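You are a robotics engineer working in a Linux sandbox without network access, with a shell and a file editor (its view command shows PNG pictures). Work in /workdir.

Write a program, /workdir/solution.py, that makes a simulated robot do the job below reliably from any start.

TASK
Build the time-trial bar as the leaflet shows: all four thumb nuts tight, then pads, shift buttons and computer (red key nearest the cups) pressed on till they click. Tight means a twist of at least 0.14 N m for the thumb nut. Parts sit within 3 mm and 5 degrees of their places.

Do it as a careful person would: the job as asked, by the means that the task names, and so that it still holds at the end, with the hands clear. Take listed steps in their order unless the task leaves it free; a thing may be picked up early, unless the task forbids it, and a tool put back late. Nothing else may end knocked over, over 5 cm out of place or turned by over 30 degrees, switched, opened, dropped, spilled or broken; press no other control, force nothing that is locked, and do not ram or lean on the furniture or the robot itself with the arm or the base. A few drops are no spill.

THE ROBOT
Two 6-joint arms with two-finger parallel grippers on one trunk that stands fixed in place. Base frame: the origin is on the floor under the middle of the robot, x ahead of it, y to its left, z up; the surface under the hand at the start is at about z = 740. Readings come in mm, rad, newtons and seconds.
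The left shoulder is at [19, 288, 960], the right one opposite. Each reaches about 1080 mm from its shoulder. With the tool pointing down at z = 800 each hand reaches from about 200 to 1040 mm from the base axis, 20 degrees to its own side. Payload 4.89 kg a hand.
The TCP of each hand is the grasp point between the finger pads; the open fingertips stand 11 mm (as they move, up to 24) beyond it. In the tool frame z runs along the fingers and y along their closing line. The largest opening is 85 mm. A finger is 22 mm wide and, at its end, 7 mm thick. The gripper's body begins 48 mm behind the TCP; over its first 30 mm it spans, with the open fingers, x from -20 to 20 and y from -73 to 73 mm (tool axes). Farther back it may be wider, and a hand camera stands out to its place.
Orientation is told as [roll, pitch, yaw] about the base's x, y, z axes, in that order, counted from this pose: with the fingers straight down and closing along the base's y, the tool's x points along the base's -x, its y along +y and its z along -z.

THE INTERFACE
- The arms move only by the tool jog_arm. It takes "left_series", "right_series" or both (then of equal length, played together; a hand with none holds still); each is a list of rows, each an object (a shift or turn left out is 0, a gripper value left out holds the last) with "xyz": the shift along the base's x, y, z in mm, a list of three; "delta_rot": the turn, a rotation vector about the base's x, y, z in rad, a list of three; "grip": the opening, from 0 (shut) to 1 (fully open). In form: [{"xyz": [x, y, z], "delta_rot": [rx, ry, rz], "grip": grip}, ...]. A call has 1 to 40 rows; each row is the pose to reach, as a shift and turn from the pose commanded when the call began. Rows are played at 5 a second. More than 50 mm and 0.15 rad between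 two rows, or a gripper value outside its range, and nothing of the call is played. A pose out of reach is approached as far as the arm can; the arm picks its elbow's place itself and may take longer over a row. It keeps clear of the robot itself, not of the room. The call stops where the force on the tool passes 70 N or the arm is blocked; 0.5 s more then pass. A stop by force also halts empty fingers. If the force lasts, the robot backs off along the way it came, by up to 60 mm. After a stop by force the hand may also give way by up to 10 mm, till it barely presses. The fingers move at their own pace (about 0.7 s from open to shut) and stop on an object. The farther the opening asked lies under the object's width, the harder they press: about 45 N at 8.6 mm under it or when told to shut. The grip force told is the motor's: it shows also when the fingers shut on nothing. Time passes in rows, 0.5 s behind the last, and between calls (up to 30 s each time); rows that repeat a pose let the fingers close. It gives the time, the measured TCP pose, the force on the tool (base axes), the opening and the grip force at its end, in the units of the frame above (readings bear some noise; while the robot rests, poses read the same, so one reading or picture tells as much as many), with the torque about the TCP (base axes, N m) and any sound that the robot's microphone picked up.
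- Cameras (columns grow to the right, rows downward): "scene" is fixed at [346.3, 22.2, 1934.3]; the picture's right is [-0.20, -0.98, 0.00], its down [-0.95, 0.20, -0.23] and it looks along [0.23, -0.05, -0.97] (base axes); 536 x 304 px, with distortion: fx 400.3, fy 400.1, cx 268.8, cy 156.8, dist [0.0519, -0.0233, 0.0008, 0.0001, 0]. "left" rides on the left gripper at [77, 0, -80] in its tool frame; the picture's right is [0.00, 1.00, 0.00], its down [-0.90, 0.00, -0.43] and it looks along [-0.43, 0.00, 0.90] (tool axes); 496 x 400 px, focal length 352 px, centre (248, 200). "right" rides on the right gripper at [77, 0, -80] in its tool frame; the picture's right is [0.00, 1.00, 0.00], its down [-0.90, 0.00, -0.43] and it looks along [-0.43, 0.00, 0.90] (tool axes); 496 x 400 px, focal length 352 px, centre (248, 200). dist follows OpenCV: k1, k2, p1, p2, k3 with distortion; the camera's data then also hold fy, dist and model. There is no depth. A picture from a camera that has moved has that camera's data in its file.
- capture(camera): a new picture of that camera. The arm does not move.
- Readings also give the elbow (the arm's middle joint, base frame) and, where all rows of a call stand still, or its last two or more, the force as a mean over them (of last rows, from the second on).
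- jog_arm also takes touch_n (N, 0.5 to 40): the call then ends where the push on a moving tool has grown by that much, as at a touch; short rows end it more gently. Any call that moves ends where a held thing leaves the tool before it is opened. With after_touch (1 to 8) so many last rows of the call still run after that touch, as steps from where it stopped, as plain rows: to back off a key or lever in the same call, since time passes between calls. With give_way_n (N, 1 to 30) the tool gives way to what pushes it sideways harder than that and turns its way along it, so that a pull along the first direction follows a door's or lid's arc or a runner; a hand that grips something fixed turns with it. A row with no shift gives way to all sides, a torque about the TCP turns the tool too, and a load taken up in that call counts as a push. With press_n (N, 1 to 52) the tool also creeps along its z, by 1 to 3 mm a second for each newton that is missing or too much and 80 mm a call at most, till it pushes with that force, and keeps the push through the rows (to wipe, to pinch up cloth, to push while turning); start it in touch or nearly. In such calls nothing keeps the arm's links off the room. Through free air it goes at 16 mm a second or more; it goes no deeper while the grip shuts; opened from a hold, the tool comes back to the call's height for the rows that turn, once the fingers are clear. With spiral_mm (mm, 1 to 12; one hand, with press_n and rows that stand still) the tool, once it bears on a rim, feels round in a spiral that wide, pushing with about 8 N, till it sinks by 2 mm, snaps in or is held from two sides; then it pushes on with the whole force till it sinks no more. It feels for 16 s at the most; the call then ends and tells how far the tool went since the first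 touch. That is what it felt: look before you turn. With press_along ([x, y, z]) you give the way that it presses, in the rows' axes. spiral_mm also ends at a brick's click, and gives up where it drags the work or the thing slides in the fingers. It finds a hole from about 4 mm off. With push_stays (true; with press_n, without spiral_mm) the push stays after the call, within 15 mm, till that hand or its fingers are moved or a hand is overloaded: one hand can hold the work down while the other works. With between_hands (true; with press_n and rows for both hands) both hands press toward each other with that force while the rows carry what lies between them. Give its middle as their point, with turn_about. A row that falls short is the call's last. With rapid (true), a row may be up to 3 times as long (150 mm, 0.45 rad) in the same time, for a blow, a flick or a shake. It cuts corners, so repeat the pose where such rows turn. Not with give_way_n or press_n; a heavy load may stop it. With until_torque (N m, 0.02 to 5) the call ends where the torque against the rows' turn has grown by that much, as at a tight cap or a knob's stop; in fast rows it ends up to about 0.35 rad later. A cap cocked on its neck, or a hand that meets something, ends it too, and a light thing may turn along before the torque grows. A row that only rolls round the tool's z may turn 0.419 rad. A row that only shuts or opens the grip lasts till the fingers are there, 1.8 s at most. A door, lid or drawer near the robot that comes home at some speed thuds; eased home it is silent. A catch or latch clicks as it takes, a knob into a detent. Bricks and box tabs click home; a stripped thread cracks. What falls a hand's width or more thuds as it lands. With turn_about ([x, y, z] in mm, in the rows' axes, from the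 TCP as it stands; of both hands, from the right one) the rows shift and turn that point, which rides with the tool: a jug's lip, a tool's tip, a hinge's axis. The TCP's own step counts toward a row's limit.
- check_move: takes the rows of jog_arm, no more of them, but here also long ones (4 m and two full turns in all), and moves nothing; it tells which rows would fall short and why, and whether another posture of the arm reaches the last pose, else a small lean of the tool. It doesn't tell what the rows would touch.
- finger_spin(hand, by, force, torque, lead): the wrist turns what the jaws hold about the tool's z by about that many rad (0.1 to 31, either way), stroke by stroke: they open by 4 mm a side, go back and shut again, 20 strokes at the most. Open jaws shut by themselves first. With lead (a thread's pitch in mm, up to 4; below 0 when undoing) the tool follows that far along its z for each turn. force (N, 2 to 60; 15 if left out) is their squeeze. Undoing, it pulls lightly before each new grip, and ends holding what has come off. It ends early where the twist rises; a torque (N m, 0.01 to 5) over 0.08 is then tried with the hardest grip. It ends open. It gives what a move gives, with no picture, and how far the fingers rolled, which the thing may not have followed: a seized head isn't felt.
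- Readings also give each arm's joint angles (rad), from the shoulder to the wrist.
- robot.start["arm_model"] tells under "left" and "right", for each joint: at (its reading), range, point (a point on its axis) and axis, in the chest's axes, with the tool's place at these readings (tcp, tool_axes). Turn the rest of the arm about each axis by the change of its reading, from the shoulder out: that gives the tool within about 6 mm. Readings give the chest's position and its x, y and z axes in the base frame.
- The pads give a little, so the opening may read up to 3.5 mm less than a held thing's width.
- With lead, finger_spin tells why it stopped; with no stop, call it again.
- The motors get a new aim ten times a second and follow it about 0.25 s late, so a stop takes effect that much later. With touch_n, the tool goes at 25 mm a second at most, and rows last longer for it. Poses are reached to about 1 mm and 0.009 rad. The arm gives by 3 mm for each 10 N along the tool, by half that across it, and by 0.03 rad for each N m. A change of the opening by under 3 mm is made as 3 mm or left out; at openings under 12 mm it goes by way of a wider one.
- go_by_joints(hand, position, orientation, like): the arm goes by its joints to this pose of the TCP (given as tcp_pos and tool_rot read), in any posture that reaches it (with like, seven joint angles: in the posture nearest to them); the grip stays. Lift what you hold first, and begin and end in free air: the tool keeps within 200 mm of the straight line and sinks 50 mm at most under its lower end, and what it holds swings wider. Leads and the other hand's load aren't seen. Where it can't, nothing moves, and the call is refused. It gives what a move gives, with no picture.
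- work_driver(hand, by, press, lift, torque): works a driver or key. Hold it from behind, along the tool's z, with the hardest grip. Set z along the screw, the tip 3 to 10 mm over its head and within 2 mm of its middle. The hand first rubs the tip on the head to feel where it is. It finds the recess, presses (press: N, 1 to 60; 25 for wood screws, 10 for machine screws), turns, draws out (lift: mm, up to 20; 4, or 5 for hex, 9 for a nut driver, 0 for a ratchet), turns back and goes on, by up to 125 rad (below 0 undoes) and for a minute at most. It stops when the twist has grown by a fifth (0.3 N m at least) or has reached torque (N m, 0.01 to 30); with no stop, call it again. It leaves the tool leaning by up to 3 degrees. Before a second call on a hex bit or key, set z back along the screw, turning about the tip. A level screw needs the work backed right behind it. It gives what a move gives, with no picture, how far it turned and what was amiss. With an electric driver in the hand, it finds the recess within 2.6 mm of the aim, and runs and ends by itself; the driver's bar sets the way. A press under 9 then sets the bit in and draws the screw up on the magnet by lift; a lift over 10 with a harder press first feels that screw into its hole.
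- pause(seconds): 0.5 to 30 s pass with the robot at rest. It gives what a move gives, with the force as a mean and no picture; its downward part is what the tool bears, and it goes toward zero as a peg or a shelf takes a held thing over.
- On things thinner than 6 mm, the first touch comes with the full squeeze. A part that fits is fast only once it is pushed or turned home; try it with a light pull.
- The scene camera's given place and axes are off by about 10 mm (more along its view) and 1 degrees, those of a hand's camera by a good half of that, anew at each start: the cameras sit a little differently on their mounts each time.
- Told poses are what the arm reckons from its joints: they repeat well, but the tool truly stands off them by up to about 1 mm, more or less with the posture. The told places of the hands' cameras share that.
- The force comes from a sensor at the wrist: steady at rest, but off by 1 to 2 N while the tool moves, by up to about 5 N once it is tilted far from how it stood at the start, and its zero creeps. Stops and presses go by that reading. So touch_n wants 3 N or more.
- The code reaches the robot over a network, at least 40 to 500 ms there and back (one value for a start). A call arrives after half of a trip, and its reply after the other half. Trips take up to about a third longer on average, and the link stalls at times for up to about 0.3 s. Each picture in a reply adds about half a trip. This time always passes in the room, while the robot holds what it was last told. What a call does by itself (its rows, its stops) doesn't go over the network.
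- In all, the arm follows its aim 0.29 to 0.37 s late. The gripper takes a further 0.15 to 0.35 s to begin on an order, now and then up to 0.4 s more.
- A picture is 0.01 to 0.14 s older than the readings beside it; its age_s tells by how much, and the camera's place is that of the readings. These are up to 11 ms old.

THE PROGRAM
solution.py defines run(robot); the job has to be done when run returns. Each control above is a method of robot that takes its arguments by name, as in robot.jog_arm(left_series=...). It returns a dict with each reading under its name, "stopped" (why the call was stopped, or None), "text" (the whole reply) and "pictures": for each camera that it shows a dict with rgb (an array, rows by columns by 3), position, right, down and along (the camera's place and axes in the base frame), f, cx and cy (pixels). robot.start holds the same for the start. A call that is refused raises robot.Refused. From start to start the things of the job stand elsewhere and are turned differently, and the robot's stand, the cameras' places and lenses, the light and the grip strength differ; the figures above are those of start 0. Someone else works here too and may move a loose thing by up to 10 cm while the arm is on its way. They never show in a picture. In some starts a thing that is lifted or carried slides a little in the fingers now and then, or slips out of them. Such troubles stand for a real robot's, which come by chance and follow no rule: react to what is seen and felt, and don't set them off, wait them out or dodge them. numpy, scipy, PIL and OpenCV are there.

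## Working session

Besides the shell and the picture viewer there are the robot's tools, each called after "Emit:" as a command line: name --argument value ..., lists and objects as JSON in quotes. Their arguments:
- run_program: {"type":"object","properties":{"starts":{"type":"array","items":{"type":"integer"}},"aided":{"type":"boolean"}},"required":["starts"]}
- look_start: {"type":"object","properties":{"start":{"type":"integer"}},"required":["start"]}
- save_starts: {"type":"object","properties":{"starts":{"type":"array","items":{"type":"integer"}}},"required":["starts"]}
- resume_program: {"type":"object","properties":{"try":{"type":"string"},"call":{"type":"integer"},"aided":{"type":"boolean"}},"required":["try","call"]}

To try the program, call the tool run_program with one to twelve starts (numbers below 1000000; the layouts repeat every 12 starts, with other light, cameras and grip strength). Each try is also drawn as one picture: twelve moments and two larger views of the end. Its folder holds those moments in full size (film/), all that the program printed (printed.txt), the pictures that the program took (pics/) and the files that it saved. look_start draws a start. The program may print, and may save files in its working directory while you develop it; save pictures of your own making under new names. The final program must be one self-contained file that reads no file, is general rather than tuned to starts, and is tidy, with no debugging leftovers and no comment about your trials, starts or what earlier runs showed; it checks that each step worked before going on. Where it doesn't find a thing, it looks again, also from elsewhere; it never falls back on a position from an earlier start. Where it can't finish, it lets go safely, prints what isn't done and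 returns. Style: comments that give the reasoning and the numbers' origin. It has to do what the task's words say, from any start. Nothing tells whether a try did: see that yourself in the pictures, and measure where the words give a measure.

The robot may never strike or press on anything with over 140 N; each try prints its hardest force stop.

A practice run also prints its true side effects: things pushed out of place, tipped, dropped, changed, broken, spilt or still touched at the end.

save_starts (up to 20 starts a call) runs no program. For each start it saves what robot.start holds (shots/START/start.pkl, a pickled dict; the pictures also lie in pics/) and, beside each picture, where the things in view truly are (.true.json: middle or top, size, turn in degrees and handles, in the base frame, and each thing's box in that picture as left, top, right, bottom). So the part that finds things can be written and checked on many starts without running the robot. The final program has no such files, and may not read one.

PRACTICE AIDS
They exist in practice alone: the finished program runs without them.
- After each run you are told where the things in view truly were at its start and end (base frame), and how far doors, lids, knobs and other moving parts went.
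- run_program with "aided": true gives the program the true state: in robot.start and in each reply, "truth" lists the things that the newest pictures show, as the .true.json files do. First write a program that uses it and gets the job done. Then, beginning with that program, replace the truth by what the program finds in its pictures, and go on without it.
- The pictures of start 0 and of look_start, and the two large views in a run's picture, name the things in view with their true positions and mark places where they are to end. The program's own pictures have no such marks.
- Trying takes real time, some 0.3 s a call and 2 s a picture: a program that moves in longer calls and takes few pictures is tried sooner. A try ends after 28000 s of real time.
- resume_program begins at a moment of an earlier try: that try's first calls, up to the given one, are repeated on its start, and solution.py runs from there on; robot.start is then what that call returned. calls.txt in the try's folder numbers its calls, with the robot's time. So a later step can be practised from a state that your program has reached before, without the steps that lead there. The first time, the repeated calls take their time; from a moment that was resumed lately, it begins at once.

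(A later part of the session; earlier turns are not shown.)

```bash
cd /workdir && cat src/e_find.py src/f_plan.py
```

```text
# ---------------------------------------------------------------------------------------------
# Finding: pictures are laid onto level planes, where a shape's outline is slid over them
# ---------------------------------------------------------------------------------------------

CELL, LEVEL, DIRECTIONS = 2.5, 5.0, 8       # mm across, mm in height, bins of edge direction


def pattern(shape, colour, rest=np.eye(4)):
    """Rows (x, y, z, direction) along the shape's outline and marks from above, and points of its colour."""
    corners = apply(rest, shape.corners)
    eye = apply(inv(rest), np.r_[corners[:, :2].mean(0), 5000])
    index, is_outline = shape.edges_seen(eye)
    tangents = shape.tangents[index] @ rest[:3, :3].T
    keep = (is_outline | shape.is_mark[index]) & (abs(tangents[:, 2]) < 0.9)
    edges = np.c_[apply(rest, shape.points[index]), np.arctan2(tangents[:, 1], tangents[:, 0])][keep]
    chance = shape.lengths[index][keep]
    some = np.random.default_rng(0).choice(len(edges), min(60, len(edges)), replace=False, p=chance / chance.sum())
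    return edges[some], {colour: apply(rest, shape.inside[:20])}


def leaflet_corner(side):
    """The pattern of one lower corner of a leaflet, which is seldom in view as a whole."""
    along, y = np.arange(0.0, 160, 10), side * LEAFLET_WIDTH / 2
    bottom = [(0, y - side * t, 0, np.pi / 2) for t in along]
    upright = [(0.57 * z, y, z, 0) for z in along // 40 * 20]
    # The bare table beside it tells the corner from the printed frames.
    return np.array(bottom + upright), {"white": np.array([(0.57 * z, y - side * (t + 10), z) for z in (10, 40) for t in along]),
                                        "bare": grid((10, 30), y + side * np.array([15, 30]), (0,))}


class TableMap:
    """What several views show together of a rectangle of the table and of the space above it."""

    def __init__(self, views, known, low, high):
        self.low = np.array(low, float)
        self.size = tuple(np.ceil((np.array(high) - low) / CELL).astype(int))
        self.views = [(view, view.clear_of(known)) for view in views]
        self.cache = {}

    def layers(self, height):
        """For each view: a function that lays an image onto this level, where it is seen, and how far off."""
        cells = np.array([[0, CELL, self.low[0]], [CELL, 0, self.low[1]], [0, 0, TABLE_Z + height], [0, 0, 1]])
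        rows, columns = (i.astype(np.float32) for i in np.ogrid[:self.size[0], :self.size[1]])
        for view, clear in self.views:
            to_camera = (inv(view.camera) @ cells)[:3]
            lens = np.array([[view.focal, 0, view.centre[0]], [0, view.focal, view.centre[1]], [0, 0, 1]])
            lay = functools.partial(cv2.warpPerspective, M=lens @ to_camera, dsize=self.size[::-1],
                                    flags=cv2.INTER_LINEAR | cv2.WARP_INVERSE_MAP)
            a, b, c = to_camera[2].astype(np.float32)
            depth = a * columns + b * rows + c
            seen = lay(clear) * (depth > 20)
            if seen.any():
                yield view, lay, seen, depth

    def mean(self, height, feature, channels=()):
        """A feature's mean over the views; near ones count more, as they show more."""
        total, weights = np.zeros(channels + self.size, np.float32), np.full(self.size, 0.02, np.float32)
        for view, lay, seen, depth in self.layers(height):
            weight = seen / np.maximum(depth / 300, 1) ** 3
            total += weight * feature(view, lay)
            weights += weight
        return total / weights

    def edges(self, height):
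        """For each direction, how clearly the views agree on an edge that runs that way."""
        def doubled_angle(view, lay):
            image = lay(np.log(view.tone + 0.15))
            dx, dy = (cv2.Sobel(image, -1, *order, scale=1 / 8) for order in ((0, 1), (1, 0)))
            add = np.ones((1, 3), np.float32)
            a, b = cv2.transform(dy * dy - dx * dx, add), cv2.transform(-2 * dx * dy, add)
            return np.array([a, b]) / (np.hypot(a, b) + 0.003)    # half weight at 3 % a cell: above soft shadows
        if height not in self.cache:
            a, b = self.mean(height, doubled_angle, (2,))
            angles = 2 * np.pi * np.arange(DIRECTIONS, dtype=np.float32) / DIRECTIONS
            self.cache[height] = [cv2.GaussianBlur(np.maximum(a * np.cos(t) + b * np.sin(t), 0), (0, 0), 0.6)
                                  for t in angles]
        return self.cache[height]

    def tints(self, height, colour):
        if (height, colour) not in self.cache:
            self.cache[height, colour] = self.mean(height, lambda view, lay: lay(view.tint(colour)))
        return self.cache[height, colour]

    def along(self, images, points, yaw):
        """The mean over these points, each in its own image, for every place of the origin."""
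        total = np.zeros(self.size, np.float32)
        for image, shift in zip(images, (apply(flat(0, 0, 0, yaw), points[:, :3])[:, :2] / CELL).round().astype(int)):
            if np.all(abs(shift) < self.size):
                target = tuple(slice(max(0, -s), n - max(0, s)) for s, n in zip(shift, self.size))
                total[target] += image[tuple(slice(max(0, s), n - max(0, -s)) for s, n in zip(shift, self.size))]
        return total / len(points)

    def search(self, edges, patches, yaws, count):
        """The poses on the table at which outline and colour suit a pattern best, with their scores."""
        step = LEVEL if np.ptp(edges[:, 2]) < 100 else 4 * LEVEL
        # Both long sides have to show: one alone could be any straight edge.
        sides = np.array_split(edges[edges[:, 1].argsort()], 2)
        best, best_yaw = np.zeros(self.size, np.float32), np.zeros(self.size)
        for yaw in yaws:
            score = np.ones(self.size, np.float32)
            for colour, points in patches.items():
                score *= self.along([self.tints(2 * step * round(z / step / 2), colour) for z in points[:, 2]], points, yaw)
            for side in sides:
                fields = [self.edges(step * round(z / step))[round((direction + yaw) / np.pi * DIRECTIONS) % DIRECTIONS]
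                          for z, direction in side[:, 2:]]
                score *= np.sqrt(self.along(fields, side, yaw))
            best_yaw[score > best] = yaw
            np.maximum(best, score, out=best)
        peaks = np.argwhere((best == cv2.dilate(best, np.ones((9, 9)))) & (best > 0.08))
        peaks = sorted(map(tuple, peaks), key=lambda cell: -best[cell])[:count]
        return [(float(best[cell]), flat(*(self.low + CELL * np.array(cell)), TABLE_Z, best_yaw[cell])) for cell in peaks]

    def long_line(self, axis, span, search):
        """Where, within search, an edge of the table lies that crosses this axis; None if none shows.

        Looks along the stretch of the other axis given by span, and allows for a skew of 2 degrees.
        """
        field = np.moveaxis(self.edges(0)[0 if axis else DIRECTIONS // 2], axis, 0)
        seen = np.moveaxis(self.mean(0, lambda view, lay: 1) > 0.5, axis, 0)
        places, others = (self.low[i] + CELL * np.arange(self.size[i]) for i in (axis, 1 - axis))
        columns = np.flatnonzero((others > span[0]) & (others < span[1]))
        best = np.zeros(len(places))
        for skew in np.radians(np.arange(-2, 2.1, 0.5)):
            rows = np.arange(len(places))[:, None] + np.round(skew * (columns - columns.mean())).astype(int)
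            rows = np.clip(rows, 0, len(places) - 1)
            best = np.maximum(best, field[rows, columns].sum(1) / np.maximum(seen[rows, columns].sum(1), 500 / CELL))
        best *= (places > min(search)) & (places < max(search))
        # A wall's foot has a second edge just behind, that of its shadow; take the nearer one.
        strong = places[best > max(0.36, 0.7 * best.max())]
        return strong[abs(strong - search[0]).argmin()] if len(strong) else None

    def clutter(self, low, high):
        """Solids round whatever stands between these corners and is not known.

        A place is taken if it is in view and next to no view shows bare table behind it.
        """
        heights = np.arange(2, 300, 10)
        cells = self.low + CELL * np.moveaxis(np.indices(self.size), 0, 2)[::2, ::2]
        taken = np.zeros((*cells.shape[:2], len(heights)), bool)
        for k, height in enumerate(heights):
            views, bare = np.zeros((2, *self.size), np.float32)
            for view, lay, seen, _ in self.layers(height):
                views += seen
                bare += seen * lay(view.tint("bare"))
            taken[..., k] = ((views > (0.5 if k else 1.5)) & (bare < 0.15 * views))[::2, ::2]
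        # Thin shreds are shadows and the like, and what is there stands on the table.
        taken[..., 0] &= np.all((cells > low) & (cells < high), axis=2)
        taken = ndimage.binary_opening(taken & taken[..., :1], np.ones((3, 3, 1)))
        labels = ndimage.label(taken)[0]
        index = np.argwhere(taken & np.isin(labels, labels[..., 0]))
        points = np.c_[cells[index[:, 0], index[:, 1]], TABLE_Z + heights[index[:, 2]] + 5]
        # One hull for each thing and each 60 mm square, so that none swallows a part beside it.
        group = np.unique(np.c_[labels[tuple(index.T)], index[:, :2] // 12], axis=0, return_inverse=True)[1].ravel()
        spread = grid((-1, 1), (-1, 1), (-10, 0))
        return [(points[group == g, None] + spread).reshape(-1, 3) for g in np.unique(group)]


def best_views(views, shape, where, others, count):
    worth = [v.share(shape, where, others) / norm(v.camera[:3, 3] - where[:3, 3]) for v in views]
    return [views[i] for i in np.argsort(worth)[::-1][:count] if worth[i] > 0]


def colour_share(views, shape, where, colour, others):
    """How well the pixels that the shape would cover have its colour."""
    tints = []
    for view in views:
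        points = apply(where, shape.inside)
        pixels = view.project(points[view.shows(points, others, 2.0)])
        if len(pixels):
            tints += view.sample(view.tint(colour), pixels[None])[0].tolist()
    return np.sum(tints) / max(len(tints), 5)


def examine(shape, colour, guess, views, others, freedom=ON_TABLE, reaches=(8, 5, 3, 2)):
    """Fits a shape near the guess. Returns how credible it is there, from 0 to 1, and its pose."""
    views = best_views(views, shape, guess, others, 4)
    where, matches = fit(shape, guess, views, others, freedom, reaches)
    return support(matches) * min(1.0, colour_share(views, shape, where, colour, others) / 0.7), where


# ---------------------------------------------------------------------------------------------
# Planning: where the hand, what it holds and the arm's links keep clear of everything
# ---------------------------------------------------------------------------------------------

LINK_RADIUS = 70.0      # the wrist's housings stand out about that far from the joints
NEAR, WIDE = 4.0, 15.0  # room to keep in slow straight moves, and in fast ones
OVERHEAD = TABLE_Z + 240        # with the TCP at this height the hand clears all that is built


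@functools.cache
def hand_skin(gap):
    solids = finger_solids(gap)
    return np.r_[Body(solids[:2] + solids[3:5]).skin(4), Body(solids[2::3]).skin(7), Body(BODY_SOLIDS).skin(11)]


class Load:
    """Points on the hand at one opening and on the part that it holds, in the tool frame."""

    def __init__(self, gap, kind=None, held=None):
        self.gap, self.holds = gap, kind is not None
        self.points = hand_skin(round(gap))
        # The hand's body is modelled more coarsely than the fingers, so it gets more room.
        self.slack = 4 * ramp(-self.points[:, 2], 10, 100)
        if kind:
            self.points = np.r_[self.points, apply(held, kind.skin)]
            self.slack = np.r_[self.slack, np.zeros(len(kind.skin))]

    def over_table(self, tool):
        return (apply(tool, self.points)[:, 2] - self.slack).min() - TABLE_Z


class Obstacles:
    """Bodies with their poses."""

    def __init__(self, things):
        self.things = things
        bounds = np.array([apply(where, body.bounds) for body, where in things]).reshape(-1, 8, 3)
        self.low, self.high = bounds.min(1), bounds.max(1)

    def distance(self, points, up_to, slack=0.0):
        """The least distance from the points to the things, less each point's slack; up_to at most."""
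        slack = np.broadcast_to(slack, len(points))
        least, reach, columns = up_to, up_to + slack.max(), points.T.copy()
        close = np.all((self.low < columns.max(1) + reach) & (self.high > columns.min(1) - reach), axis=1)
        for k in np.flatnonzero(close):
            near, (body, where) = within(columns, self.low[k] - reach, self.high[k] + reach), self.things[k]
            if len(near):
                least = min(least, (body.distance(apply(inv(where), points[near]), reach) - slack[near]).min())
        return least


def swing(a, b, turn):
    """Rows from a to b that go round the vertical by this angle, which may be the long way."""
    back = flat(0, 0, 0, -turn) @ b
    n = int(max(gap_between(a, b)[0] / (0.8 * ROW_MM), (abs(turn) + gap_between(a, back)[1]) / ROW_RAD)) + 1
    return [pose(blend(a, b, s)[:3, 3], (flat(0, 0, 0, s * turn) @ blend(a, back, s))[:3, :3])
            for s in np.arange(1, n + 1) / n]


class Space(Obstacles):
    """The room that one arm has among some things."""

    def __init__(self, arm, things):
        super().__init__(things)
        self.arm = arm

    def plus(self, shape, where):
        return Space(self.arm, self.things + [(shape, where)])

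    def room(self, tools, load):
        points = np.vstack([apply(tool, load.points) for tool in tools])
        return self.distance(points, WIDE + 1, np.tile(load.slack, len(tools)))

    def posture(self, tools, near=None):
        """The joint angles at the last of these poses, or None if the arm can't pass through them all."""
        for tool in tools:
            near = self.arm.solve(tool, near)
            if near is None:
                return None
            elbow, wrist, knuckle = self.arm.forward(near)[1][2:5]
            links = np.r_[np.linspace(elbow, wrist, 7), [knuckle]]
            if links[:, 2].min() < TABLE_Z + LINK_RADIUS or self.distance(links, 1.0, LINK_RADIUS) < 0:
                return None
        return near

    def clear(self, start, end, load, need):
        """Whether the load keeps this much room on the straight way between two poses."""
        way = steps(start, end, 9, 0.05)
        return all(self.distance(apply(tool, load.points), need + 1, load.slack) >= need for tool in way)

    def rise(self, tool, load, height):
        """The pose at this height that the hand can rise to, or None.

        At the edge of its reach the arm has to straighten the fingers or draw in as it rises.
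        """
        if height <= tool[2, 3]:
            return tool
        top = at_height(tool, height)
        inward = 0.5 * (height - tool[2, 3]) * unit((self.arm.pivots[0] - tool[:3, 3]) * [1, 1, 0])
        for end in (top, upright(top), shifted(top, inward)):
            way = steps(tool, end, 80, 0.3)
            if self.posture([tool, *way]) is not None:
                need = min(NEAR, self.room([tool], load) - 0.5)
                return end if self.clear(tool, end, load, need) and min(map(load.over_table, way)) > 0 else None
        return None

    def way_out(self, tool, load, moves):
        """The first of these moves (each a list of shifts) after which the hand can rise freely.

        Returns its waypoints, or None. Where the hand starts tight, it only must not get tighter.
        """
        need = min(NEAR, self.room([tool], load) - 0.5)
        for shifts in moves:
            path = [tool] + [shifted(tool, by) for by in np.cumsum(shifts, axis=0)]
            if (all(self.clear(a, b, load, need) for a, b in zip(path, path[1:])) and self.room(path[-1:], load) > NEAR
                    and self.posture(path) is not None and self.rise(path[-1], load, OVERHEAD) is not None):
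                return path[1:]
        return None

    def route(self, goal, load):
        """Rows from the arm's pose to the goal: up as little as will do, across, and down."""
        arm, start = self.arm, self.arm.aim
        there = self.posture([goal])
        if there is None:
            return None
        # The wrist can't roll all the way round, so the joints tell which way to turn.
        by_joints = ((there - arm.joints) * arm.axes[:, 2])[[0, 5]].sum()
        for height in [min(start[2, 3], goal[2, 3]), *np.arange(OVERHEAD - 180, OVERHEAD + 270, 30)]:
            a, b = (self.rise(end, load, height) for end in (start, goal))
            if a is None or b is None or min(load.over_table(a), load.over_table(b)) < WIDE:
                continue
            across = swing(a, b, by_joints + wrap(yaw_of(b) - yaw_of(a) - by_joints))
            if self.room([a, *across], load) > WIDE and self.posture(across[::-3][::-1], arm.joints) is not None:
                # The arm lags by 0.3 s and would cut the corners, so they are held for a moment.
                up = steps(start, a, ROW_MM, ROW_RAD) + [a] if a is not start else []
                down = [b, b] + steps(b, goal, ROW_MM, ROW_RAD) if b is not goal else []
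                return up + across + down
        return None


def upright(tool):
    """The pose with the fingers turned straight down by the shortest way."""
    lean = np.arccos(np.clip(-tool[2, 2], -1, 1)) * unit(np.cross(tool[:3, 2], (0, 0, -1)))
    return pose(tool[:3, 3], Rotation.from_rotvec(lean).as_matrix() @ tool[:3, :3])


def backwards(tool):
    """Moves that draw the hand back along its fingers."""
    return [[-length * tool[:3, 2]] for length in (70, 110, 160, 40, 25)]


def lifts(tool):
    """Moves that take a part off the table: up, back, or just off the table and out sideways."""
    sideways = [[(0, 0, 5), (length * np.cos(a), length * np.sin(a), 0), (0, 0, 30)]
                for length in (15, 30, 50, 80, 120) for a in np.radians(range(0, 360, 30))]
    return [[(0, 0, 35)], *backwards(tool), *sideways]


def grasps(kind, where):
    """Tool poses that pinch a part which lies so, each with its hold and its pitch about the closing line."""
    for hold in kind.holds:
        centre, axis = apply(where, hold.centre), where[:3, :3] @ hold.axis
        if abs(axis[2]) > 0.4:
            continue
        for y, pitch in itertools.product((axis, -axis), np.radians((0, 12, -12, 24, -24, 36, -36, 48, -48, 58, -58))):
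            z = Rotation.from_rotvec(pitch * y).apply(unit(y[2] * y - [0, 0, 1]))
            x = np.cross(y, z)
            # A leaning finger is lowest at one corner; the pinch moves there, 7 of its 11 mm off the middle.
            tip = centre + hold.bite * z + 7 * np.clip(x[2] / 0.6, -1, 1) * x
            tip[2] = max(tip[2], TABLE_Z + 1.5 + 11 * abs(x[2]) + 16 * abs(y[2]))
            yield pose(tip - tip_reach(hold.width) * z, np.c_[x, y, z]), hold, abs(pitch)


def viewpoints(target, distance):
    """Tool poses from which the camera has the target this far ahead, just under the fingertips."""
    in_tool = apply(CAMERA_MOUNT, distance * unit((0, 0.1, 1)))
    for pitch, yaw in itertools.product(np.radians((0, -20, 25)), np.radians(range(0, 360, 45))):
        axes = Rotation.from_euler("yz", (-pitch, yaw)).as_matrix() @ DOWN
        yield pose(target - axes @ in_tool, axes)
```

```bash
cd /workdir && cat src/g_scene.py src/h_look.py
```

```text
# ---------------------------------------------------------------------------------------------
# The scene: what is known of the room and of where each part is
# ---------------------------------------------------------------------------------------------

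REACH_LOW, REACH_HIGH = (180.0, -950.0), (1280.0, 950.0)    # nothing beyond can meet a hand


def overlaps(shape, where, things):
    return Obstacles(things).distance(apply(where, shape.inside), 1.0) < 0


def key_forward(views, where):
    """Whether the computer's red key shows at its front end, rather than at the back as modelled."""
    key = grid((-27, -24), (-8, 0, 8), (18,))
    back, front = (sum(view.sample(view.tint("red"), view.project(apply(where, key * [sign, 1, 1]))[None]).sum()
                       for view in views) for sign in (1, -1))
    return front > back


class Part:
    def __init__(self, kind):
        self.kind = kind
        self.pose = None        # where it lies loose; None while it is held, mounted or missing
        self.seat = None        # its place on the stand, once it is mounted
        self.last = None        # where it was last known to be
        self.held = False

    @property
    def middle(self):
        return apply(self.pose, self.kind.shape.bounds.mean(0))

    def lose(self, near):
        self.pose, self.held, self.last = None, False, np.r_[near[:2], TABLE_Z]


class Scene:
    def __init__(self, arms):
        self.arms = arms
        self.parts = [Part(kind) for kind in KINDS for _ in kind.seats]
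        self.leaflets, self.walls, self.clutter = [], [], []
        self.parked = {}        # each arm's body at its resting place
        self.decoys = []        # kinds and places at which a close look showed something else
        self.low, self.high = np.array(REACH_LOW), np.array(REACH_HIGH)     # the table's corners

    def loose(self, kind=None):
        return [p for p in self.parts if p.pose is not None and kind in (None, p.kind)]

    def missing(self, kind=None):
        return [p for p in self.parts if p.pose is None and p.seat is None and not p.held and kind in (None, p.kind)]

    def built(self, arm):
        if arm.stand is None:
            return []
        return [(STAND, arm.stand)] + [(p.kind.shape, arm.stand @ p.seat) for p in self.parts if p.seat is not None]

    def shapes(self, arm, but=None):
        """All things of known shape, which may hide others in a picture."""
        return self.built(arm) + self.leaflets + [(p.kind.shape, p.pose) for p in self.loose() if p is not but]

    def fixed(self, arm):
        return self.clutter + self.walls + [body for other, body in self.parked.items() if other is not arm]

    def space(self, arm, but=None):
        return Space(arm, self.shapes(arm, but) + self.fixed(arm))

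    def space_with(self, arm, filled):
        """The space as it would be with these seats filled and no loose parts about."""
        built = [(kind.shape, arm.stand @ seat) for kind, seat in filled]
        return Space(arm, [(STAND, arm.stand)] + built + self.leaflets + self.fixed(arm))

    def space_ahead(self, arm, part):
        """The space as it will be when it is this part's turn."""
        step = KINDS.index(part.kind)
        built = self.space_with(arm, [(kind, seat) for kind in KINDS[:step + 1] for seat in kind.seats])
        return Space(arm, built.things + [(p.kind.shape, p.pose) for p in self.loose() if p is not part])

    def find_stand(self, views):
        table = TableMap(views, [], (300, -400), (1000, 400))
        found = table.search(*pattern(STAND, "black"), np.radians(np.arange(-45, 46, 3)), 1)
        return found[0][1] if found and found[0][0] > 0.2 else None

    def find_leaflets(self, views):
        arm = self.arms[0]
        known = self.built(arm)
        table = TableMap(views, known, (arm.stand[0, 3] + 100, -1200), (REACH_HIGH[0], 1200))
        found = []
        for side in (1, -1):
            for score, guess in table.search(*leaflet_corner(side), np.radians(np.arange(-15, 16, 1.5)), 2):
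                belief, where = examine(LEAFLET, "white", guess, views, known, reaches=(12, 8, 4, 2))
                found.append((score * belief, where))
        self.leaflets = []
        for merit, where in sorted(found, key=lambda entry: -entry[0]):
            if merit > 0.11 and not overlaps(LEAFLET, where, self.shapes(arm)):
                self.leaflets.append((LEAFLET, where))

    def find_edges(self, views):
        """The table's edges. A wall is assumed on each but the front one."""
        arm = self.arms[0]
        table = TableMap(views, self.shapes(arm), REACH_LOW, REACH_HIGH)
        self.walls = []
        for axis, corner, sign in ((0, self.low, -1), (0, self.high, 1), (1, self.low, -1), (1, self.high, 1)):
            span = (self.low[0], self.high[0]) if axis else arm.stand[1, 3] + np.array([-600, 600])
            edge = table.long_line(axis, span, arm.stand[axis, 3] + sign * np.array([280, 1500]))
            if edge is not None:
                corner[axis] = edge
                if (axis, sign) != (0, -1):
                    extent = [(-2000, 2000), (-2000, 2000), (0, 2500)]
                    extent[axis] = (edge, edge + sign * 1000)
                    self.walls.append((Body([box(*extent)]), np.eye(4)))

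    def find_clutter(self, views):
        table = TableMap(views, self.shapes(self.arms[0]), self.low, self.high)
        self.clutter = [(Body([solid]), np.eye(4)) for solid in table.clutter(self.low + 25, self.high - 25)]

    def judge(self, kind, guess, views, known):
        """How credible a part of this kind is near the guess, and its pose there."""
        belief, where = examine(kind.shape, kind.colour, guess, views, known)
        if kind.name == "computer" and key_forward(best_views(views, kind.shape, where, known, 2), where):
            belief, where = examine(kind.shape, kind.colour, where @ flat(0, 0, 0, np.pi), views, known)
        return belief, where

    def find_parts(self, views, least, low=REACH_LOW, high=REACH_HIGH, only=None):
        """Looks for the missing parts, or for only one, between two corners. Returns the finds with their merits."""
        arm = views[-1].arm
        known = self.shapes(arm)
        table = TableMap(views, known, np.maximum(low, self.low - 30), np.minimum(high, self.high + 30))
        wanted, guesses, found = [only] if only else self.missing(), [], {}
        for kind in KINDS:
            count = sum(part.kind is kind for part in wanted)
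            if count:
                # Steps of yaw that move the far end by 5 mm.
                yaws = np.arange(0, 2 * np.pi / kind.symmetry, min(0.13, 5 / kind.radius)) if kind.symmetry < ROUND else [0]
                for score, guess in table.search(*pattern(kind.shape, kind.colour), yaws, count + 5):
                    belief, where = self.judge(kind, guess, views, known)
                    if belief > 0.5 and not any(k is kind and norm(at - where[:3, 3]) < 10 for k, at in self.decoys):
                        guesses.append((score * belief, kind, where))
        for merit, kind, where in sorted(guesses, key=lambda entry: -entry[0]):
            parts = [part for part in wanted if part.kind is kind and part.pose is None]
            if merit > least and parts and not overlaps(kind.shape, where, self.shapes(arm)):
                part = min(parts, key=lambda p: np.inf if p.last is None else norm(p.last - where[:3, 3]))
                part.pose, found[part] = where, merit
                note("  found", kind.name, merit, where)
        return found


# ---------------------------------------------------------------------------------------------
# Looking round
# ---------------------------------------------------------------------------------------------

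SURVEY_Z = 1080.0       # over everything on the table, and low enough to make out a thumb nut
# x, y to the arm's own side, yaw towards that side in degrees. Till the walls are known, the
# forearm has to stay within the shoulder's width, which it does up to y = 280.
INNER_LOOKS = [(380, 200, 0), (430, 260, 90), (760, 260, 90), (640, 150, 0), (760, 260, -90), (740, 120, -160),
               (480, 270, -90)]
OUTER_LOOKS = [(740, 0), (600, 90), (420, 0)]
# Places in the stand's frame and yaws: turning the hand tells the camera's offset from the stand's.
STAND_LOOKS = [((-60, 0, 320), 0), ((50, 0, 220), 90), ((50, 0, 220), 0), ((50, 0, 220), -90)]
SURE = 0.4              # the merit above which a find needs no second look


def tool_down(at, yaw=0.0):
    return flat(*at, np.radians(yaw)) @ pose(turn=DOWN)


class Lookout:
    """Moves the arms about, one at a time, and keeps the scene up to date."""

    def __init__(self, robot):
        self.arms = [Arm(robot, "left"), Arm(robot, "right")]
        self.scene = Scene(self.arms)
        self.busy = None        # the arm that is away from its resting place

    def go(self, arm, goal, load=None, but=None):
        """Takes the hand to a pose in free air. Returns False if there is no way."""
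        if self.busy not in (None, arm):
            self.park(self.busy)
        rows = self.scene.space(arm, but).route(goal, load or Load(FULL_GAP))
        if rows is None:
            return False
        self.busy = arm
        arm.travel(rows, None if load and load.holds else (load.gap if load else FULL_GAP))
        return True

    def park(self, arm):
        for y in (450, 380, 280) if self.scene.walls else (280,):
            if self.go(arm, tool_down((300, arm.side * y, 1200)), Load(arm.gap)):
                self.scene.parked[arm], self.busy = arm.body(), None
                return
        raise Trouble(f"the {arm.name} arm finds no way to its resting place")

    def arms_for(self, place):
        """Both arms, the one on that side of the stand first."""
        return self.arms[::1 if place[1] > self.arms[0].stand[1, 3] else -1]

    def inner_views(self, lower=0):
        return [arm.look() for arm in self.arms for x, y, yaw in INNER_LOOKS
                if self.go(arm, tool_down((x, arm.side * y, SURVEY_Z - lower), arm.side * yaw))]

    def outer_views(self):
        views = []
        for arm in self.arms[::-1]:
            # The forearm stands out by 200 mm. With no wall seen on its side, the hand goes no
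            # farther than the inner views have shown the table to be open.
            edge = (self.scene.high if arm.side > 0 else -self.scene.low)[1]
            for x, yaw in OUTER_LOOKS:
                if self.go(arm, tool_down((x, arm.side * min(edge - 205, 560), SURVEY_Z), arm.side * yaw)):
                    views.append(arm.look())
        return views

    def survey(self):
        scene = self.scene
        for arm in self.arms:
            self.park(arm)
        views = self.inner_views()
        stand = scene.find_stand(views)
        if stand is None:
            views += self.inner_views(lower=50)
            stand = scene.find_stand(views)
        if stand is None:
            raise Trouble("the stand is not to be seen")
        for arm in self.arms:
            arm.stand = stand
        for arm in self.arms[::-1]:
            views += [arm.look() for at, yaw in STAND_LOOKS if self.go(arm, tool_down(apply(stand, at), yaw))]
            arm.stand, matches = fit(STAND, stand, [view for view in views if view.arm is arm],
                                     freedom=(30, 30, 1, 0.002, 0.002, 0.3),
                                     reaches=(20, 14, 10, 6, 4, 3, 2, 1.5, 1.5), calibrate=True)
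            note("stand", arm.name, arm.stand, arm.camera_error, support(matches))
            if support(matches) < 0.5:
                raise Trouble(f"the {arm.name} camera can't be matched to the stand")
        scene.find_leaflets(views)
        scene.find_edges(views)
        views += self.outer_views()
        scene.find_leaflets(views)
        note("room", scene.low - stand[:2, 3], scene.high - stand[:2, 3], len(scene.leaflets))
        # Parts that are found no longer confuse the search for those that they hide.
        scene.find_parts(views, SURE)
        for _ in range(3):
            doubtful = scene.find_parts(views, 0.15) if scene.missing() else {}
            scene.find_clutter(views)
            if all([self.confirm(part, views) for part in doubtful]):
                break

    def look_at(self, arms, shape, where, but, distance, unlike=(), first=None):
        """A new view of a shape, from where most of it shows and from another side than before."""
        target = apply(where, shape.bounds.mean(0))
        for arm in arms:
            others = self.scene.shapes(arm, but)

            def worth(tool):
                repeats = sum(gap_between(tool, view.tool)[1] < 1.2 for view in unlike)
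                return (min(Sight(arm, tool, FULL_GAP).share(shape, where, others), 0.7) - 0.3 * repeats
                        + 0.25 * (tool is first) - 0.03 * gap_between(arm.aim if first is None else first, tool)[1])
            tools = [*viewpoints(target, distance), *viewpoints(target, distance + 70)]
            for tool in sorted(tools if first is None else [first] + tools, key=worth, reverse=True):
                if self.go(arm, tool):
                    return [arm.look()]
        return []

    def confirm(self, part, views):
        """Takes a close look at a doubtful find, and drops it if it is something else."""
        close = []
        for _ in range(2):
            close += self.look_at(self.arms_for(part.middle), part.kind.shape, part.pose, part, 210, close)
            if close:
                belief, where = self.scene.judge(part.kind, part.pose, close, self.scene.shapes(close[-1].arm, part))
                note("  confirm", part.kind.name, belief, where)
                if belief > 0.55:
                    part.pose = where
                    break
        else:
            self.scene.decoys.append((part.kind, part.pose[:3, 3]))
            part.pose = None
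        views += close
        return part.pose is not None

    def inspect(self, arm, part, first):
        """Looks at a part just before it is taken. Returns whether it still lies where it was known."""
        scene, kind, before, middle = self.scene, part.kind, part.pose, part.middle
        views = []
        for _ in range(2):
            views += self.look_at([arm], kind.shape, before, part, 220, views, None if views else first)
            if not views:
                raise Trouble(f"there is no way to look at the {kind.name}")
            belief, where = scene.judge(kind, before, views, scene.shapes(arm, part))
            note("  inspect", kind.name, belief, inv(before) @ where)
            keep(views[-1], [(kind.shape, where)], "inspect")
            if belief < 0.85:
                # Someone may have moved it by up to 100 mm, and half its outline may still match.
                part.lose(middle)
                scene.find_parts(views, 0.2, middle[:2] - 130 - kind.radius, middle[:2] + 130 + kind.radius, part)
                if part.pose is not None:
                    rival = scene.judge(kind, part.pose, views, scene.shapes(arm, part))
                    if rival[0] > max(belief + 0.08, 0.6):
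                        belief, where = rival
                        note("  MOVED", kind.name, belief, inv(before) @ where)
            if belief > (0.7 if len(views) == 1 else 0.5):
                part.pose = where
                return norm(part.middle - middle) < 8
            part.pose = before
        part.lose(middle)
        return False

    def hunt(self, part):
        """Looks for a missing part: round where it was last, then all over the table."""
        scene, views = self.scene, []

        def find(*corners):
            if views:
                for found, merit in scene.find_parts(views, 0.15, *corners).items():
                    if merit < SURE:
                        self.confirm(found, views)
            return part.pose is not None

        if part.last is not None:
            for _ in range(2):
                for _ in range(2):
                    views += self.look_at(self.arms_for(part.last), part.kind.shape, pose(part.last), None, 340, views)
                if find(part.last[:2] - 300, part.last[:2] + 300):
                    return
        views += self.inner_views() + self.outer_views()
        if find():
            return
        # What lies under the bar shows only from low down.
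        stand = self.arms[0].stand
        for y in (-110, 110):
            place, low = apply(stand, (0, y, 0)), []
            for _ in range(3):
                low += self.look_at(self.arms_for(place), part.kind.shape, pose(place), None, 240, low)
            views += low
        find(stand[:2, 3] - 300, stand[:2, 3] + 300)
```

```bash
cd /workdir && cat src/i_build.py
```

```text
# ---------------------------------------------------------------------------------------------
# Building
# ---------------------------------------------------------------------------------------------

TOUCH = 6.0             # N; the force reading wanders by 2 N while the tool moves
TIGHT = 0.22            # N m; half as much again as the 0.14 asked, for the sensor's error
PITCH = 1.0             # mm; the M6 thread
BACK_OFF = 65.0         # mm that the hand draws back from a part that it has let go
ATTEMPTS = 10


@dataclasses.dataclass
class Grasp:
    arm: Arm
    hold: Hold
    held: np.ndarray        # the part's pose in the tool frame
    opening: float
    way_in: list            # waypoints from the grasp outwards, for the empty hand
    way_out: list           # the same for the hand with the part
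    room: float


def release_gap(hold):
    """Openings under 12 mm are made by way of a wider one, which may not have room."""
    return max(hold.width + 6, 14)


def plan_grasp(space, kind, where, tool, hold):
    """The grasp with the tool at this pose, or None if hand or part would not keep clear."""
    held, with_part = inv(tool) @ where, space.plus(kind.shape, where)
    for opening in (hold.width + 14, release_gap(hold) + 1):
        hand = Load(opening)
        room = min(with_part.room([tool], hand) + 0.5, space.room([tool], hand), space.room([tool], Load(hold.width)))
        if room > 2 and hand.over_table(tool) > 0.5 and space.posture([tool]) is not None:
            way_in = with_part.way_out(tool, hand, backwards(tool))
            way_out = way_in and space.way_out(tool, Load(hold.width, kind, held), lifts(tool))
            if way_out:
                return Grasp(space.arm, hold, held, opening, way_in, way_out, room)
    return None


def best_grasp(spaces, kind, where, sequel=None, seating=False):
    """The plainest grasp, or None. sequel(arm, hold, held) gives the cost of what follows; None rules it out."""
    options = [(3 * rank + 4 * pitch + 0.3 * abs(wrap(yaw_of(tool) - np.pi)) + (0 if hold.seats else 1), space, tool, hold)
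               for rank, space in enumerate(spaces) for tool, hold, pitch in grasps(kind, where)
               if not seating or hold.seats and pitch <= kind.lean]
    best, least = None, np.inf
    for cost, space, tool, hold in sorted(options, key=lambda option: option[0]):
        if cost >= least:
            break
        grasp = plan_grasp(space, kind, where, tool, hold)
        if grasp and not sequel:
            return grasp
        further = sequel(space.arm, hold, grasp.held) if grasp else None
        if further is not None:
            cost += further + 0.4 * max(0, 8 - grasp.room) + 0.5 * (len(grasp.way_out) > 1)
            if cost < least:
                best, least = grasp, cost
    return best


def plan_drag(spaces, kind, where):
    """How the shut fingertips, set on its top, can slide a part to where there is room to pinch it.

    Returns the arm, its poses outside and just over the part, the shift and the way out; or None.
    """
    column = apply(where, kind.shape.bounds.mean(0)) + np.outer(np.arange(100, -100, -0.5), (0, 0, 1))
    top = column[np.argmax(kind.shape.distance(apply(inv(where), column), 1.0) < 0)]
    hand, points, tools = Load(0), apply(where, kind.skin), []
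    for pitch, yaw in np.radians(grid((0, 20, -20, 35, -35, 45, -45, 52, -52, 60), range(0, 360, 10))):
        axes = Rotation.from_euler("yz", (-pitch, yaw)).as_matrix() @ DOWN
        tool = pose(top - axes @ (11 * np.sign(pitch), 0, tip_reach(0)), axes)
        if spaces[0].room([tool], hand) > 3 and hand.over_table(tool) > 2:
            tools += [(space, tool) for space in spaces if space.posture([tool]) is not None]
    need = min(2.0, spaces[0].distance(points, 3) - 0.5)
    for length, angle in itertools.product((25, 45, 70, 110), np.radians(range(0, 360, 30))):
        by = length * np.array([np.cos(angle), np.sin(angle), 0])
        if not tools or any(spaces[0].distance(points + s * by, 3) < need for s in np.linspace(0, 1, 12)):
            continue
        # The part may lag behind the fingers, so two thirds of the way have to do as well.
        if not all(best_grasp(spaces, kind, shifted(where, s * by)) for s in (0.67, 1)):
            continue
        for space, tool in tools:
            over = shifted(tool, (0, 0, 3))
            way_in = (space.clear(tool, shifted(tool, by), hand, 3) and space.plus(kind.shape, where).room([over], hand) > 1
                      and space.way_out(over, hand, backwards(tool)))
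            way_out = way_in and space.way_out(shifted(over, by), hand, [[(0, 0, 25)], *backwards(tool)])
            if way_out:
                return space.arm, way_in[-1], over, by, (way_out[-1] - shifted(over, by))[:3, 3]
    return None


class Builder(Lookout):
    def __init__(self, robot):
        super().__init__(robot)
        self.carried = None     # the part in the hand and its grasp
        self.taken = None       # that part's pose in the tool frame as it was picked up

    # ---- Choosing ----

    def seat_turn(self, arm, kind, seat, hold, held):
        """The turn of the seat at which the hand fits best, with its cost; None if there is none."""
        space = self.scene.space_with(arm, [(k, s) for k in KINDS[:KINDS.index(kind) + 1] for s in k.seats if s is not seat])
        options = []
        for turned in kind.alike(seat):
            tool = arm.stand @ turned @ inv(held)
            # With the camera on the robot's side the studs and the holes show best.
            options.append((abs(wrap(yaw_of(tool) - np.pi)), turned, tool))
        for cost, turned, tool in sorted(options, key=lambda option: option[0]):
            over = shifted(tool, (0, 0, kind.hover - seat[2, 3]))
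            # The fingers fit between pad and cup with 1 mm to spare, so no room is asked for.
            if (space.posture([over, tool, tool @ pose((0, 0, -BACK_OFF))]) is not None
                    and space.room([tool], Load(release_gap(hold))) > -1):
                return cost, turned
        return None

    def seating_grasp(self, kind, seat, spaces, where):
        def sequel(arm, hold, held):
            turn = self.seat_turn(arm, kind, seat, hold, held)
            return 2 * turn[0] if turn else None
        return best_grasp(spaces, kind, where, sequel, seating=True) if tilt_of(where) < 0.1 else None

    def spaces(self, part):
        return [self.scene.space(arm, part) for arm in self.arms_for(part.middle)]

    def shut_in(self, part, also=()):
        """Whether the bar, as built and with these seats filled too, leaves no way to pinch the part."""
        filled = [(p.kind, p.seat) for p in self.scene.parts if p.seat is not None] + list(also)
        return best_grasp([self.scene.space_with(arm, filled) for arm in self.arms_for(part.middle)], part.kind, part.pose) is None

    def spots(self, part, near):
        """Some upright poses on free table from which the part will be easy to take, the nearest first."""
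        scene, kind, arm = self.scene, part.kind, self.arms[0]
        space = scene.space(arm, part)
        low, high = scene.low + 60, scene.high - 60
        places = grid(*(np.arange(a, b, 30) for a, b in zip(low, high)))
        # The ground round the bar is kept free, as the hand needs it.
        offset = abs(apply(inv(arm.stand), level(places, TABLE_Z))[:, :2] - (50, 0))
        places = places[np.any(offset > (170, 260), axis=1) & (offset[:, 1] < 450)]
        seat = next(s for s in kind.seats if not any(p.seat is s for p in scene.parts))
        found, tried = [], 0
        for x, y in places[norm(places - near[:2]).argsort()]:
            for yaw in np.arange(0, 2 * np.pi / kind.symmetry, np.pi / 4):
                where = flat(x, y, TABLE_Z, yaw) @ pose((-kind.shape.bounds[:, 0].mean(), 0, 0))
                points = apply(where, kind.skin)
                if np.all(points[:, :2] > low - 20) and space.distance(points, 31) > 30:
                    tried += 1
                    spaces = [scene.space_ahead(each, part) for each in self.arms_for(where[:3, 3])]
                    if self.seating_grasp(kind, seat, spaces, where):
                        found.append(where)
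            if len(found) >= ROUND / kind.symmetry + 2 or tried > 100:
                break
        return found

    def spot_for(self, arm, part, spots, hold, held):
        """The tool pose that sets the part down on the first spot where the hand fits, or None."""
        space, hand = self.scene.space(arm, part), Load(release_gap(hold) + 4)
        for spot in spots:
            tools = [where @ inv(held) for where in part.kind.alike(spot)]
            for tool in sorted(tools, key=lambda tool: gap_between(arm.aim, tool)[1]):
                if (hand.over_table(tool) > 0 and space.room([tool], hand) > 8 and space.posture([tool]) is not None
                        and space.way_out(tool, Load(hold.width, part.kind, held), lifts(tool)[:1])
                        and space.way_out(tool, hand, backwards(tool)[:1])):
                    return tool
        return None

    # ---- Taking and setting down ----

    def load(self):
        part, grasp = self.carried
        return Load(grasp.hold.width, part.kind, grasp.held)

    def check_hold(self):
        """The pads give, so the opening reads up to 3.5 mm under the width; empty, it reads 0."""
        part, grasp = self.carried
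        if not max(grasp.hold.width - 4, 1.2) < grasp.arm.gap < grasp.hold.width + 2.5:
            raise Trouble(f"the {part.kind.name} is not in the fingers as it should be")

    def reach_in(self, arm, outside, tool, opening):
        """Takes the hand to a pose in free air, then slowly on. Returns the force read in free air."""
        distance, angle = gap_between(arm.aim, outside)
        if (distance > 12 or angle > 0.1) and not self.go(arm, outside, Load(opening)):
            raise Trouble(f"there is no way for the {arm.name} hand")
        # The fingers take up to a second to come to their opening.
        arm.travel([outside @ pose((3, 3, 0), (0, 0, 0.03))] + [outside] * 4, opening)
        free = arm.read("force")
        if arm.play(arm.rows_through([tool], 5), touch_n=TOUCH):
            arm.relax(free)
            if gap_between(tool, arm.tool)[0] > 2.5:
                raise Trouble(f"the {arm.name} hand met something on its way in")
        return free

    def take(self, part, grasp):
        """Picks the part up. Returns False, with nothing touched, if a close look calls for a new plan."""
        arm, kind = grasp.arm, part.kind
        if not self.inspect(arm, part, grasp.way_in[-1]):
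            return False
        tool = part.pose @ inv(grasp.held)
        grasp = plan_grasp(self.scene.space(arm, part), kind, part.pose, tool, grasp.hold)
        if grasp is None:
            return False
        note("  take", kind.name, arm.name, grasp.hold, "tilt", np.degrees(np.pi - tilt_of(tool)), "room", grasp.room, len(grasp.way_out))
        free = self.reach_in(arm, grasp.way_in[-1], tool, grasp.opening)
        arm.grip(0)
        note("  gripped", arm.gap, arm.read("grip_force"), arm.read("force") - free, inv(tool) @ arm.tool)
        # The fingers centre the part; along them it stays where it lay.
        offset = (inv(tool) @ arm.tool)[:3, 3] * [1, 0, 1]
        self.taken = grasp.held = shifted(grasp.held, -offset)
        self.carried = part, grasp
        try:
            self.check_hold()
        except Trouble:
            self.carried = None
            arm.grip(grasp.opening)
            raise
        part.pose, part.held = None, True
        way = [shifted(waypoint, arm.aim[:3, 3] - tool[:3, 3]) for waypoint in grasp.way_out]
        arm.travel(arm.rows_through(way, 8))
        self.check_hold()
        return True

    def carry(self, goal):
        part, grasp = self.carried
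        if not self.go(grasp.arm, goal, self.load()):
            raise Trouble(f"there is no way to carry the {part.kind.name}")
        self.check_hold()

    def measure_hold(self):
        """Looks how the part sits in the fingers, where it may have slid. Returns the view."""
        part, grasp = self.carried
        view, kind = grasp.arm.look(), part.kind
        pinch = pose(apply(self.taken, grasp.hold.centre))

        def match(slide, freedom, about):
            where, matches = fit(kind.shape, view.tool @ pinch @ slide @ inv(pinch) @ self.taken, [view],
                                 freedom=freedom, reaches=(10, 6, 3, 2, 2), about=about)
            return support(matches), inv(view.tool) @ where

        # One picture hardly tells the distance of a small part, but the table has fixed its height.
        firm, grasp.held = match(np.eye(4), (1.5, 1.5, 0.15, 0.01, 0.01, 0.02), pose(grasp.hold.centre))
        note("  held", firm, inv(self.taken) @ grasp.held)
        if firm > 0.75 and gap_between(self.taken, grasp.held)[0] < 2:
            return view
        # The pads leave a part free only in their own plane.
        best = 0.0
        for x, z, pitch in grid((0, -8, 8), (0, 5, 10), (0, -0.15, 0.15, -0.35, 0.35)):
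            belief, held = match(pose((x, 0, z), (0, pitch, 0)), (10, 1, 10, 0.01, 0.3, 0.015), inv(self.taken) @ pinch)
            if belief > max(best, firm - 0.05):
                best, grasp.held = belief, held
            if best > 0.8:
                break
        note("  SLID", best, inv(pinch) @ grasp.held @ inv(self.taken) @ pinch)
        keep(view, [(kind.shape, view.tool @ grasp.held)], "slid")
        if max(best, firm) < 0.5:
            grasp.held = self.taken
            raise Trouble(f"the {kind.name} can't be made out in the fingers")
        slide, self.taken = gap_between(self.taken, grasp.held)[0], grasp.held
        if kind.symmetry == ROUND and slide > 2:
            raise Trouble(f"the {kind.name} has slid in the fingers")
        return view

    def let_go(self, free):
        """Opens the fingers just enough and draws them back. Returns the part and its pose."""
        part, grasp = self.carried
        arm = grasp.arm
        arm.relax(free)
        where = arm.tool @ grasp.held
        arm.grip(release_gap(grasp.hold))
        self.carried, part.held = None, False
        return part, where

    def draw_back(self, arm):
        arm.travel(arm.rows_through([arm.aim @ pose((0, 0, -25))], 8) + [arm.aim @ pose((0, 0, -BACK_OFF))])

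    def set_down(self, spots):
        part, grasp = self.carried
        arm = grasp.arm
        tool = self.spot_for(arm, part, spots, grasp.hold, grasp.held)
        if tool is None:
            raise Trouble(f"there is no free spot for the {part.kind.name}")
        self.carry(shifted(tool, (0, 0, 35)))
        free = arm.read("force")
        arm.play([shifted(tool, (0, 0, z)) for z in (*range(30, 9, -5), *np.arange(8, -10, -1.5))], touch_n=4)
        self.check_hold()
        part, where = self.let_go(free)
        note("  set down", where)
        part.pose = flat(*where[:2, 3], TABLE_Z, yaw_of(where))
        self.draw_back(arm)

    def set_aside(self, part):
        """Moves a part to where it is easy to take. Returns False if no hand can get at it."""
        spots = self.spots(part, part.middle)
        grasp = best_grasp(self.spaces(part), part.kind, part.pose,
                           lambda arm, hold, held: None if self.spot_for(arm, part, spots, hold, held) is None else 0)
        note("set aside", part.kind.name, part.pose, len(spots), grasp is not None)
        if grasp and self.take(part, grasp):
            self.set_down(spots)
        return grasp is not None

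    def drag(self, part):
        """Slides a part out of a corner. Returns False if no fingertip can get at it."""
        plan = plan_drag(self.spaces(part), part.kind, part.pose)
        note("drag", part.kind.name, part.pose, plan and (plan[0].name, plan[2], plan[3]))
        if plan is None:
            return False
        (arm, outside, over, by, back), before = plan, part.pose
        if self.inspect(arm, part, outside):
            outside, over = (shifted(tool, (part.pose - before)[:3, 3]) for tool in (outside, over))
            free = self.reach_in(arm, outside, over, 0)
            arm.play([shifted(over, (0, 0, -z)) for z in range(1, 8)], touch_n=4)
            arm.play([arm.aim] * 4 + arm.rows_through([shifted(arm.aim, by)], 3), press_n=8, press_along=[0, 0, -1])
            note("  dragged", inv(shifted(over, by)) @ arm.tool, arm.read("force") - free, arm.reading["stopped"])
            part.pose = shifted(part.pose, by)
            arm.travel(arm.rows_through([shifted(over, by), shifted(over, by + back)], 6))
        return True

    def work_free(self, part):
        """Does one thing towards making a part easy to take. Returns False if there is none."""
        if self.set_aside(part) or self.shut_in(part) and self.drag(part):
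            return True
        skin = apply(part.pose, part.kind.skin)
        gaps = {other: Obstacles([(other.kind.shape, other.pose)]).distance(skin, 90)
                for other in self.scene.loose() if other is not part}
        return any(self.set_aside(other) for other in sorted(gaps, key=gaps.get) if gaps[other] < 90) or self.drag(part)

    # ---- Mounting ----

    def line_up(self, seat, turned):
        """Brings the part 3 mm over its entry, by pictures that show it together with the stand."""
        part, grasp = self.carried
        arm, kind, stand = grasp.arm, part.kind, grasp.arm.stand
        over = at_height(turned, kind.entry + 3)
        for look in range(4):
            view = self.measure_hold()
            others = [(kind.shape, view.tool @ grasp.held)] + self.scene.built(arm)[1:]
            stand = fit(STAND, arm.stand, [view], others, freedom=(1, 1, 0.5, 0.002, 0.002, 0.003), reaches=(4, 2, 1.5))[0]
            off = inv(stand @ over) @ view.tool @ grasp.held
            note("  line up", off, "stand", inv(arm.stand @ over) @ stand @ over)
            keep(view, [(kind.shape, view.tool @ grasp.held), (STAND, stand)], "lineup")
            if self.seat_turn(arm, kind, seat, grasp.hold, grasp.held) is None:
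                raise Trouble(f"the {kind.name} has slid too far in the fingers")
            if look and norm(off[:2, 3]) < 0.4 and abs(off[2, 3]) < 1.5 and gap_between(np.eye(4), off)[1] < 0.02:
                break
            arm.exactly(stand @ over @ inv(grasp.held))
        return stand

    def height(self, stand):
        """How high the underside of the held part is on the stand."""
        grasp = self.carried[1]
        return (inv(stand) @ grasp.arm.tool @ grasp.held)[2, 3]

    def lower(self, stand, seat):
        """Lowers the part till it bears, feeling for the way in if it catches. Returns whether it is in."""
        part, grasp = self.carried
        arm, kind = grasp.arm, part.kind
        start, height = arm.aim, self.height(stand)
        # Slowly where it may meet something, as a stop takes 0.3 s.
        levels = [*np.arange(height - 1.3, kind.entry - 3, -1.3), *np.arange(kind.entry - 3, seat[2, 3] + 3, -4)]
        levels += [*np.arange(min(seat[2, 3] + 3, levels[-1] - 1.3), seat[2, 3] - 5, -1.3)]
        arm.play([shifted(start, (0, 0, z - height)) for z in levels], touch_n=TOUCH)
        self.check_hold()
        note("  lowered", self.height(stand) - seat[2, 3], arm.read("force"), arm.heard)
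        if self.height(stand) > seat[2, 3] + kind.proud or kind.fastening == "screw":
            arm.play([arm.aim] * 3, press_n=12, spiral_mm=3, press_along=[0, 0, -1])
            self.check_hold()
            note("  felt", self.height(stand) - seat[2, 3], arm.read("force"), arm.reading["stopped"], arm.heard)
        return self.height(stand) <= seat[2, 3] + kind.proud

    def screw_tight(self, arm):
        """Spins the nut between the fingers down till the twist rises."""
        for _ in range(5):
            reading = arm.call("finger_spin", hand=arm.name, by=31, lead=PITCH, torque=TIGHT)
            note("  spin", reading.get("fingers rolled"), arm.tool[2, 3] - TABLE_Z, reading["stopped"], arm.heard)
            if reading["stopped"]:
                return "twist" in reading["stopped"]
        return False

    def press_till_click(self, arm):
        """Push fits take up to 45 N; no more is used than this one needs."""
        for force in range(12, 53, 8):
            if arm.heard:
                break
            arm.play([arm.aim] * 6, press_n=force, press_along=[0, 0, -1])
            note("  press", force, self.height(arm.stand), arm.read("force"), arm.heard)
        return bool(arm.heard)

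    def put_on(self, seat):
        part, grasp = self.carried
        arm, kind = grasp.arm, part.kind
        turned = self.seat_turn(arm, kind, seat, grasp.hold, grasp.held)[1]
        self.carry(arm.stand @ at_height(turned, kind.hover) @ inv(grasp.held))
        for _ in range(3):
            stand = self.line_up(seat, turned)
            free, arm.heard = arm.read("force"), ""
            if self.lower(stand, turned):
                break
            arm.relax(free)
            arm.travel(arm.rows_through([shifted(arm.aim, (0, 0, kind.entry + 8 - self.height(stand)))], 5))
        else:
            raise Trouble(f"the {kind.name} doesn't go onto its seat")
        if kind.fastening == "click" and not self.press_till_click(arm):
            arm.relax(free)
            raise Trouble(f"the {kind.name} doesn't click home")
        if kind.fastening == "screw":
            arm.relax(free)
            self.carried = None
            part.lose(arm.tool[:3, 3])
            if not self.screw_tight(arm):
                raise Trouble("a thumb nut doesn't come tight")
        else:
            note("  let go", inv(stand @ turned) @ self.let_go(free)[1])
        self.draw_back(arm)
        view = arm.look()
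        belief, where = examine(kind.shape, kind.colour, stand @ seat, [view], self.scene.built(arm), (2, 2, 2, 0.02, 0.02, 0.03))
        note("  seated", belief, inv(stand @ seat) @ where)
        keep(view, [(kind.shape, where)], "seated")
        part.seat = seat

    def recover(self):
        """Gets the hand free and empty after something went wrong."""
        arm = self.busy
        if arm is None:
            return
        if self.carried:
            arm.grip(0)
            if arm.gap < 1.2:
                note("  DROPPED", self.carried[0].kind.name, inv(arm.stand) @ arm.tool)
                self.carried[0].lose(arm.tool[:3, 3])
                self.carried = None
        load = self.load() if self.carried else Load(arm.gap)
        moves = lifts(arm.aim) if self.carried else backwards(arm.aim)
        if self.scene.space(arm).room([arm.aim], load) <= WIDE or load.over_table(arm.aim) <= WIDE:
            way = self.scene.space(arm).way_out(arm.aim, load, moves) or [arm.aim @ pose((0, 0, -BACK_OFF))]
            arm.travel(arm.rows_through(way, 10))
        if self.carried:
            self.set_down(self.spots(self.carried[0], arm.tool[:3, 3]))

    def mount(self, kind, seat):
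        """One try at filling a seat, or at what has to be done first. Returns whether it is filled."""
        scene = self.scene
        if not scene.loose(kind):
            self.hunt(scene.missing(kind)[0])
            if not scene.loose(kind):
                raise Trouble(f"a {kind.name} is not to be found")
        place = apply(self.arms[0].stand, seat[:3, 3] * [1, 5, 1])
        parts = sorted(scene.loose(kind), key=lambda part: norm(part.middle - place))
        options = ((part, self.seating_grasp(kind, seat, self.spaces(part), part.pose)) for part in parts)
        part, grasp = next((option for option in options if option[1]), (parts[0], None))
        # What this step would shut in is fetched out while that can still be done.
        if any(self.shut_in(other, [(kind, seat)]) and self.work_free(other) for other in scene.loose() if other is not part):
            return False
        if grasp:
            if self.take(part, grasp):
                self.put_on(seat)
        elif not any(self.work_free(each) for each in parts):
            raise Trouble(f"no hand can get at the {kind.name}")
        return part.seat is seat

    def fill(self, kind, seat):
        for _ in range(ATTEMPTS):
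            try:
                self.recover()
                if self.mount(kind, seat):
                    return
            except Trouble as trouble:
                print(f"Trying again: {trouble}.")
                note("  TROUBLE", trouble, self.busy and (self.busy.tool, self.busy.gap, self.busy.read("force")))
        raise Trouble(f"the {kind.name} could not be mounted")

    def build(self):
        self.survey()
        for kind in KINDS:
            for seat in kind.seats:
                if not any(part.seat is seat for part in self.scene.parts):
                    note("STEP", kind.name, seat[:3, 3])
                    checkpoint(self)
                    self.fill(kind, seat)


def run(robot):
    builder = Builder(robot)
    try:
        builder.build()
        print("The bar is built.")
    except Trouble as trouble:
        print(f"Not done: {trouble}.")
    if builder.busy:
        builder.park(builder.busy)
```

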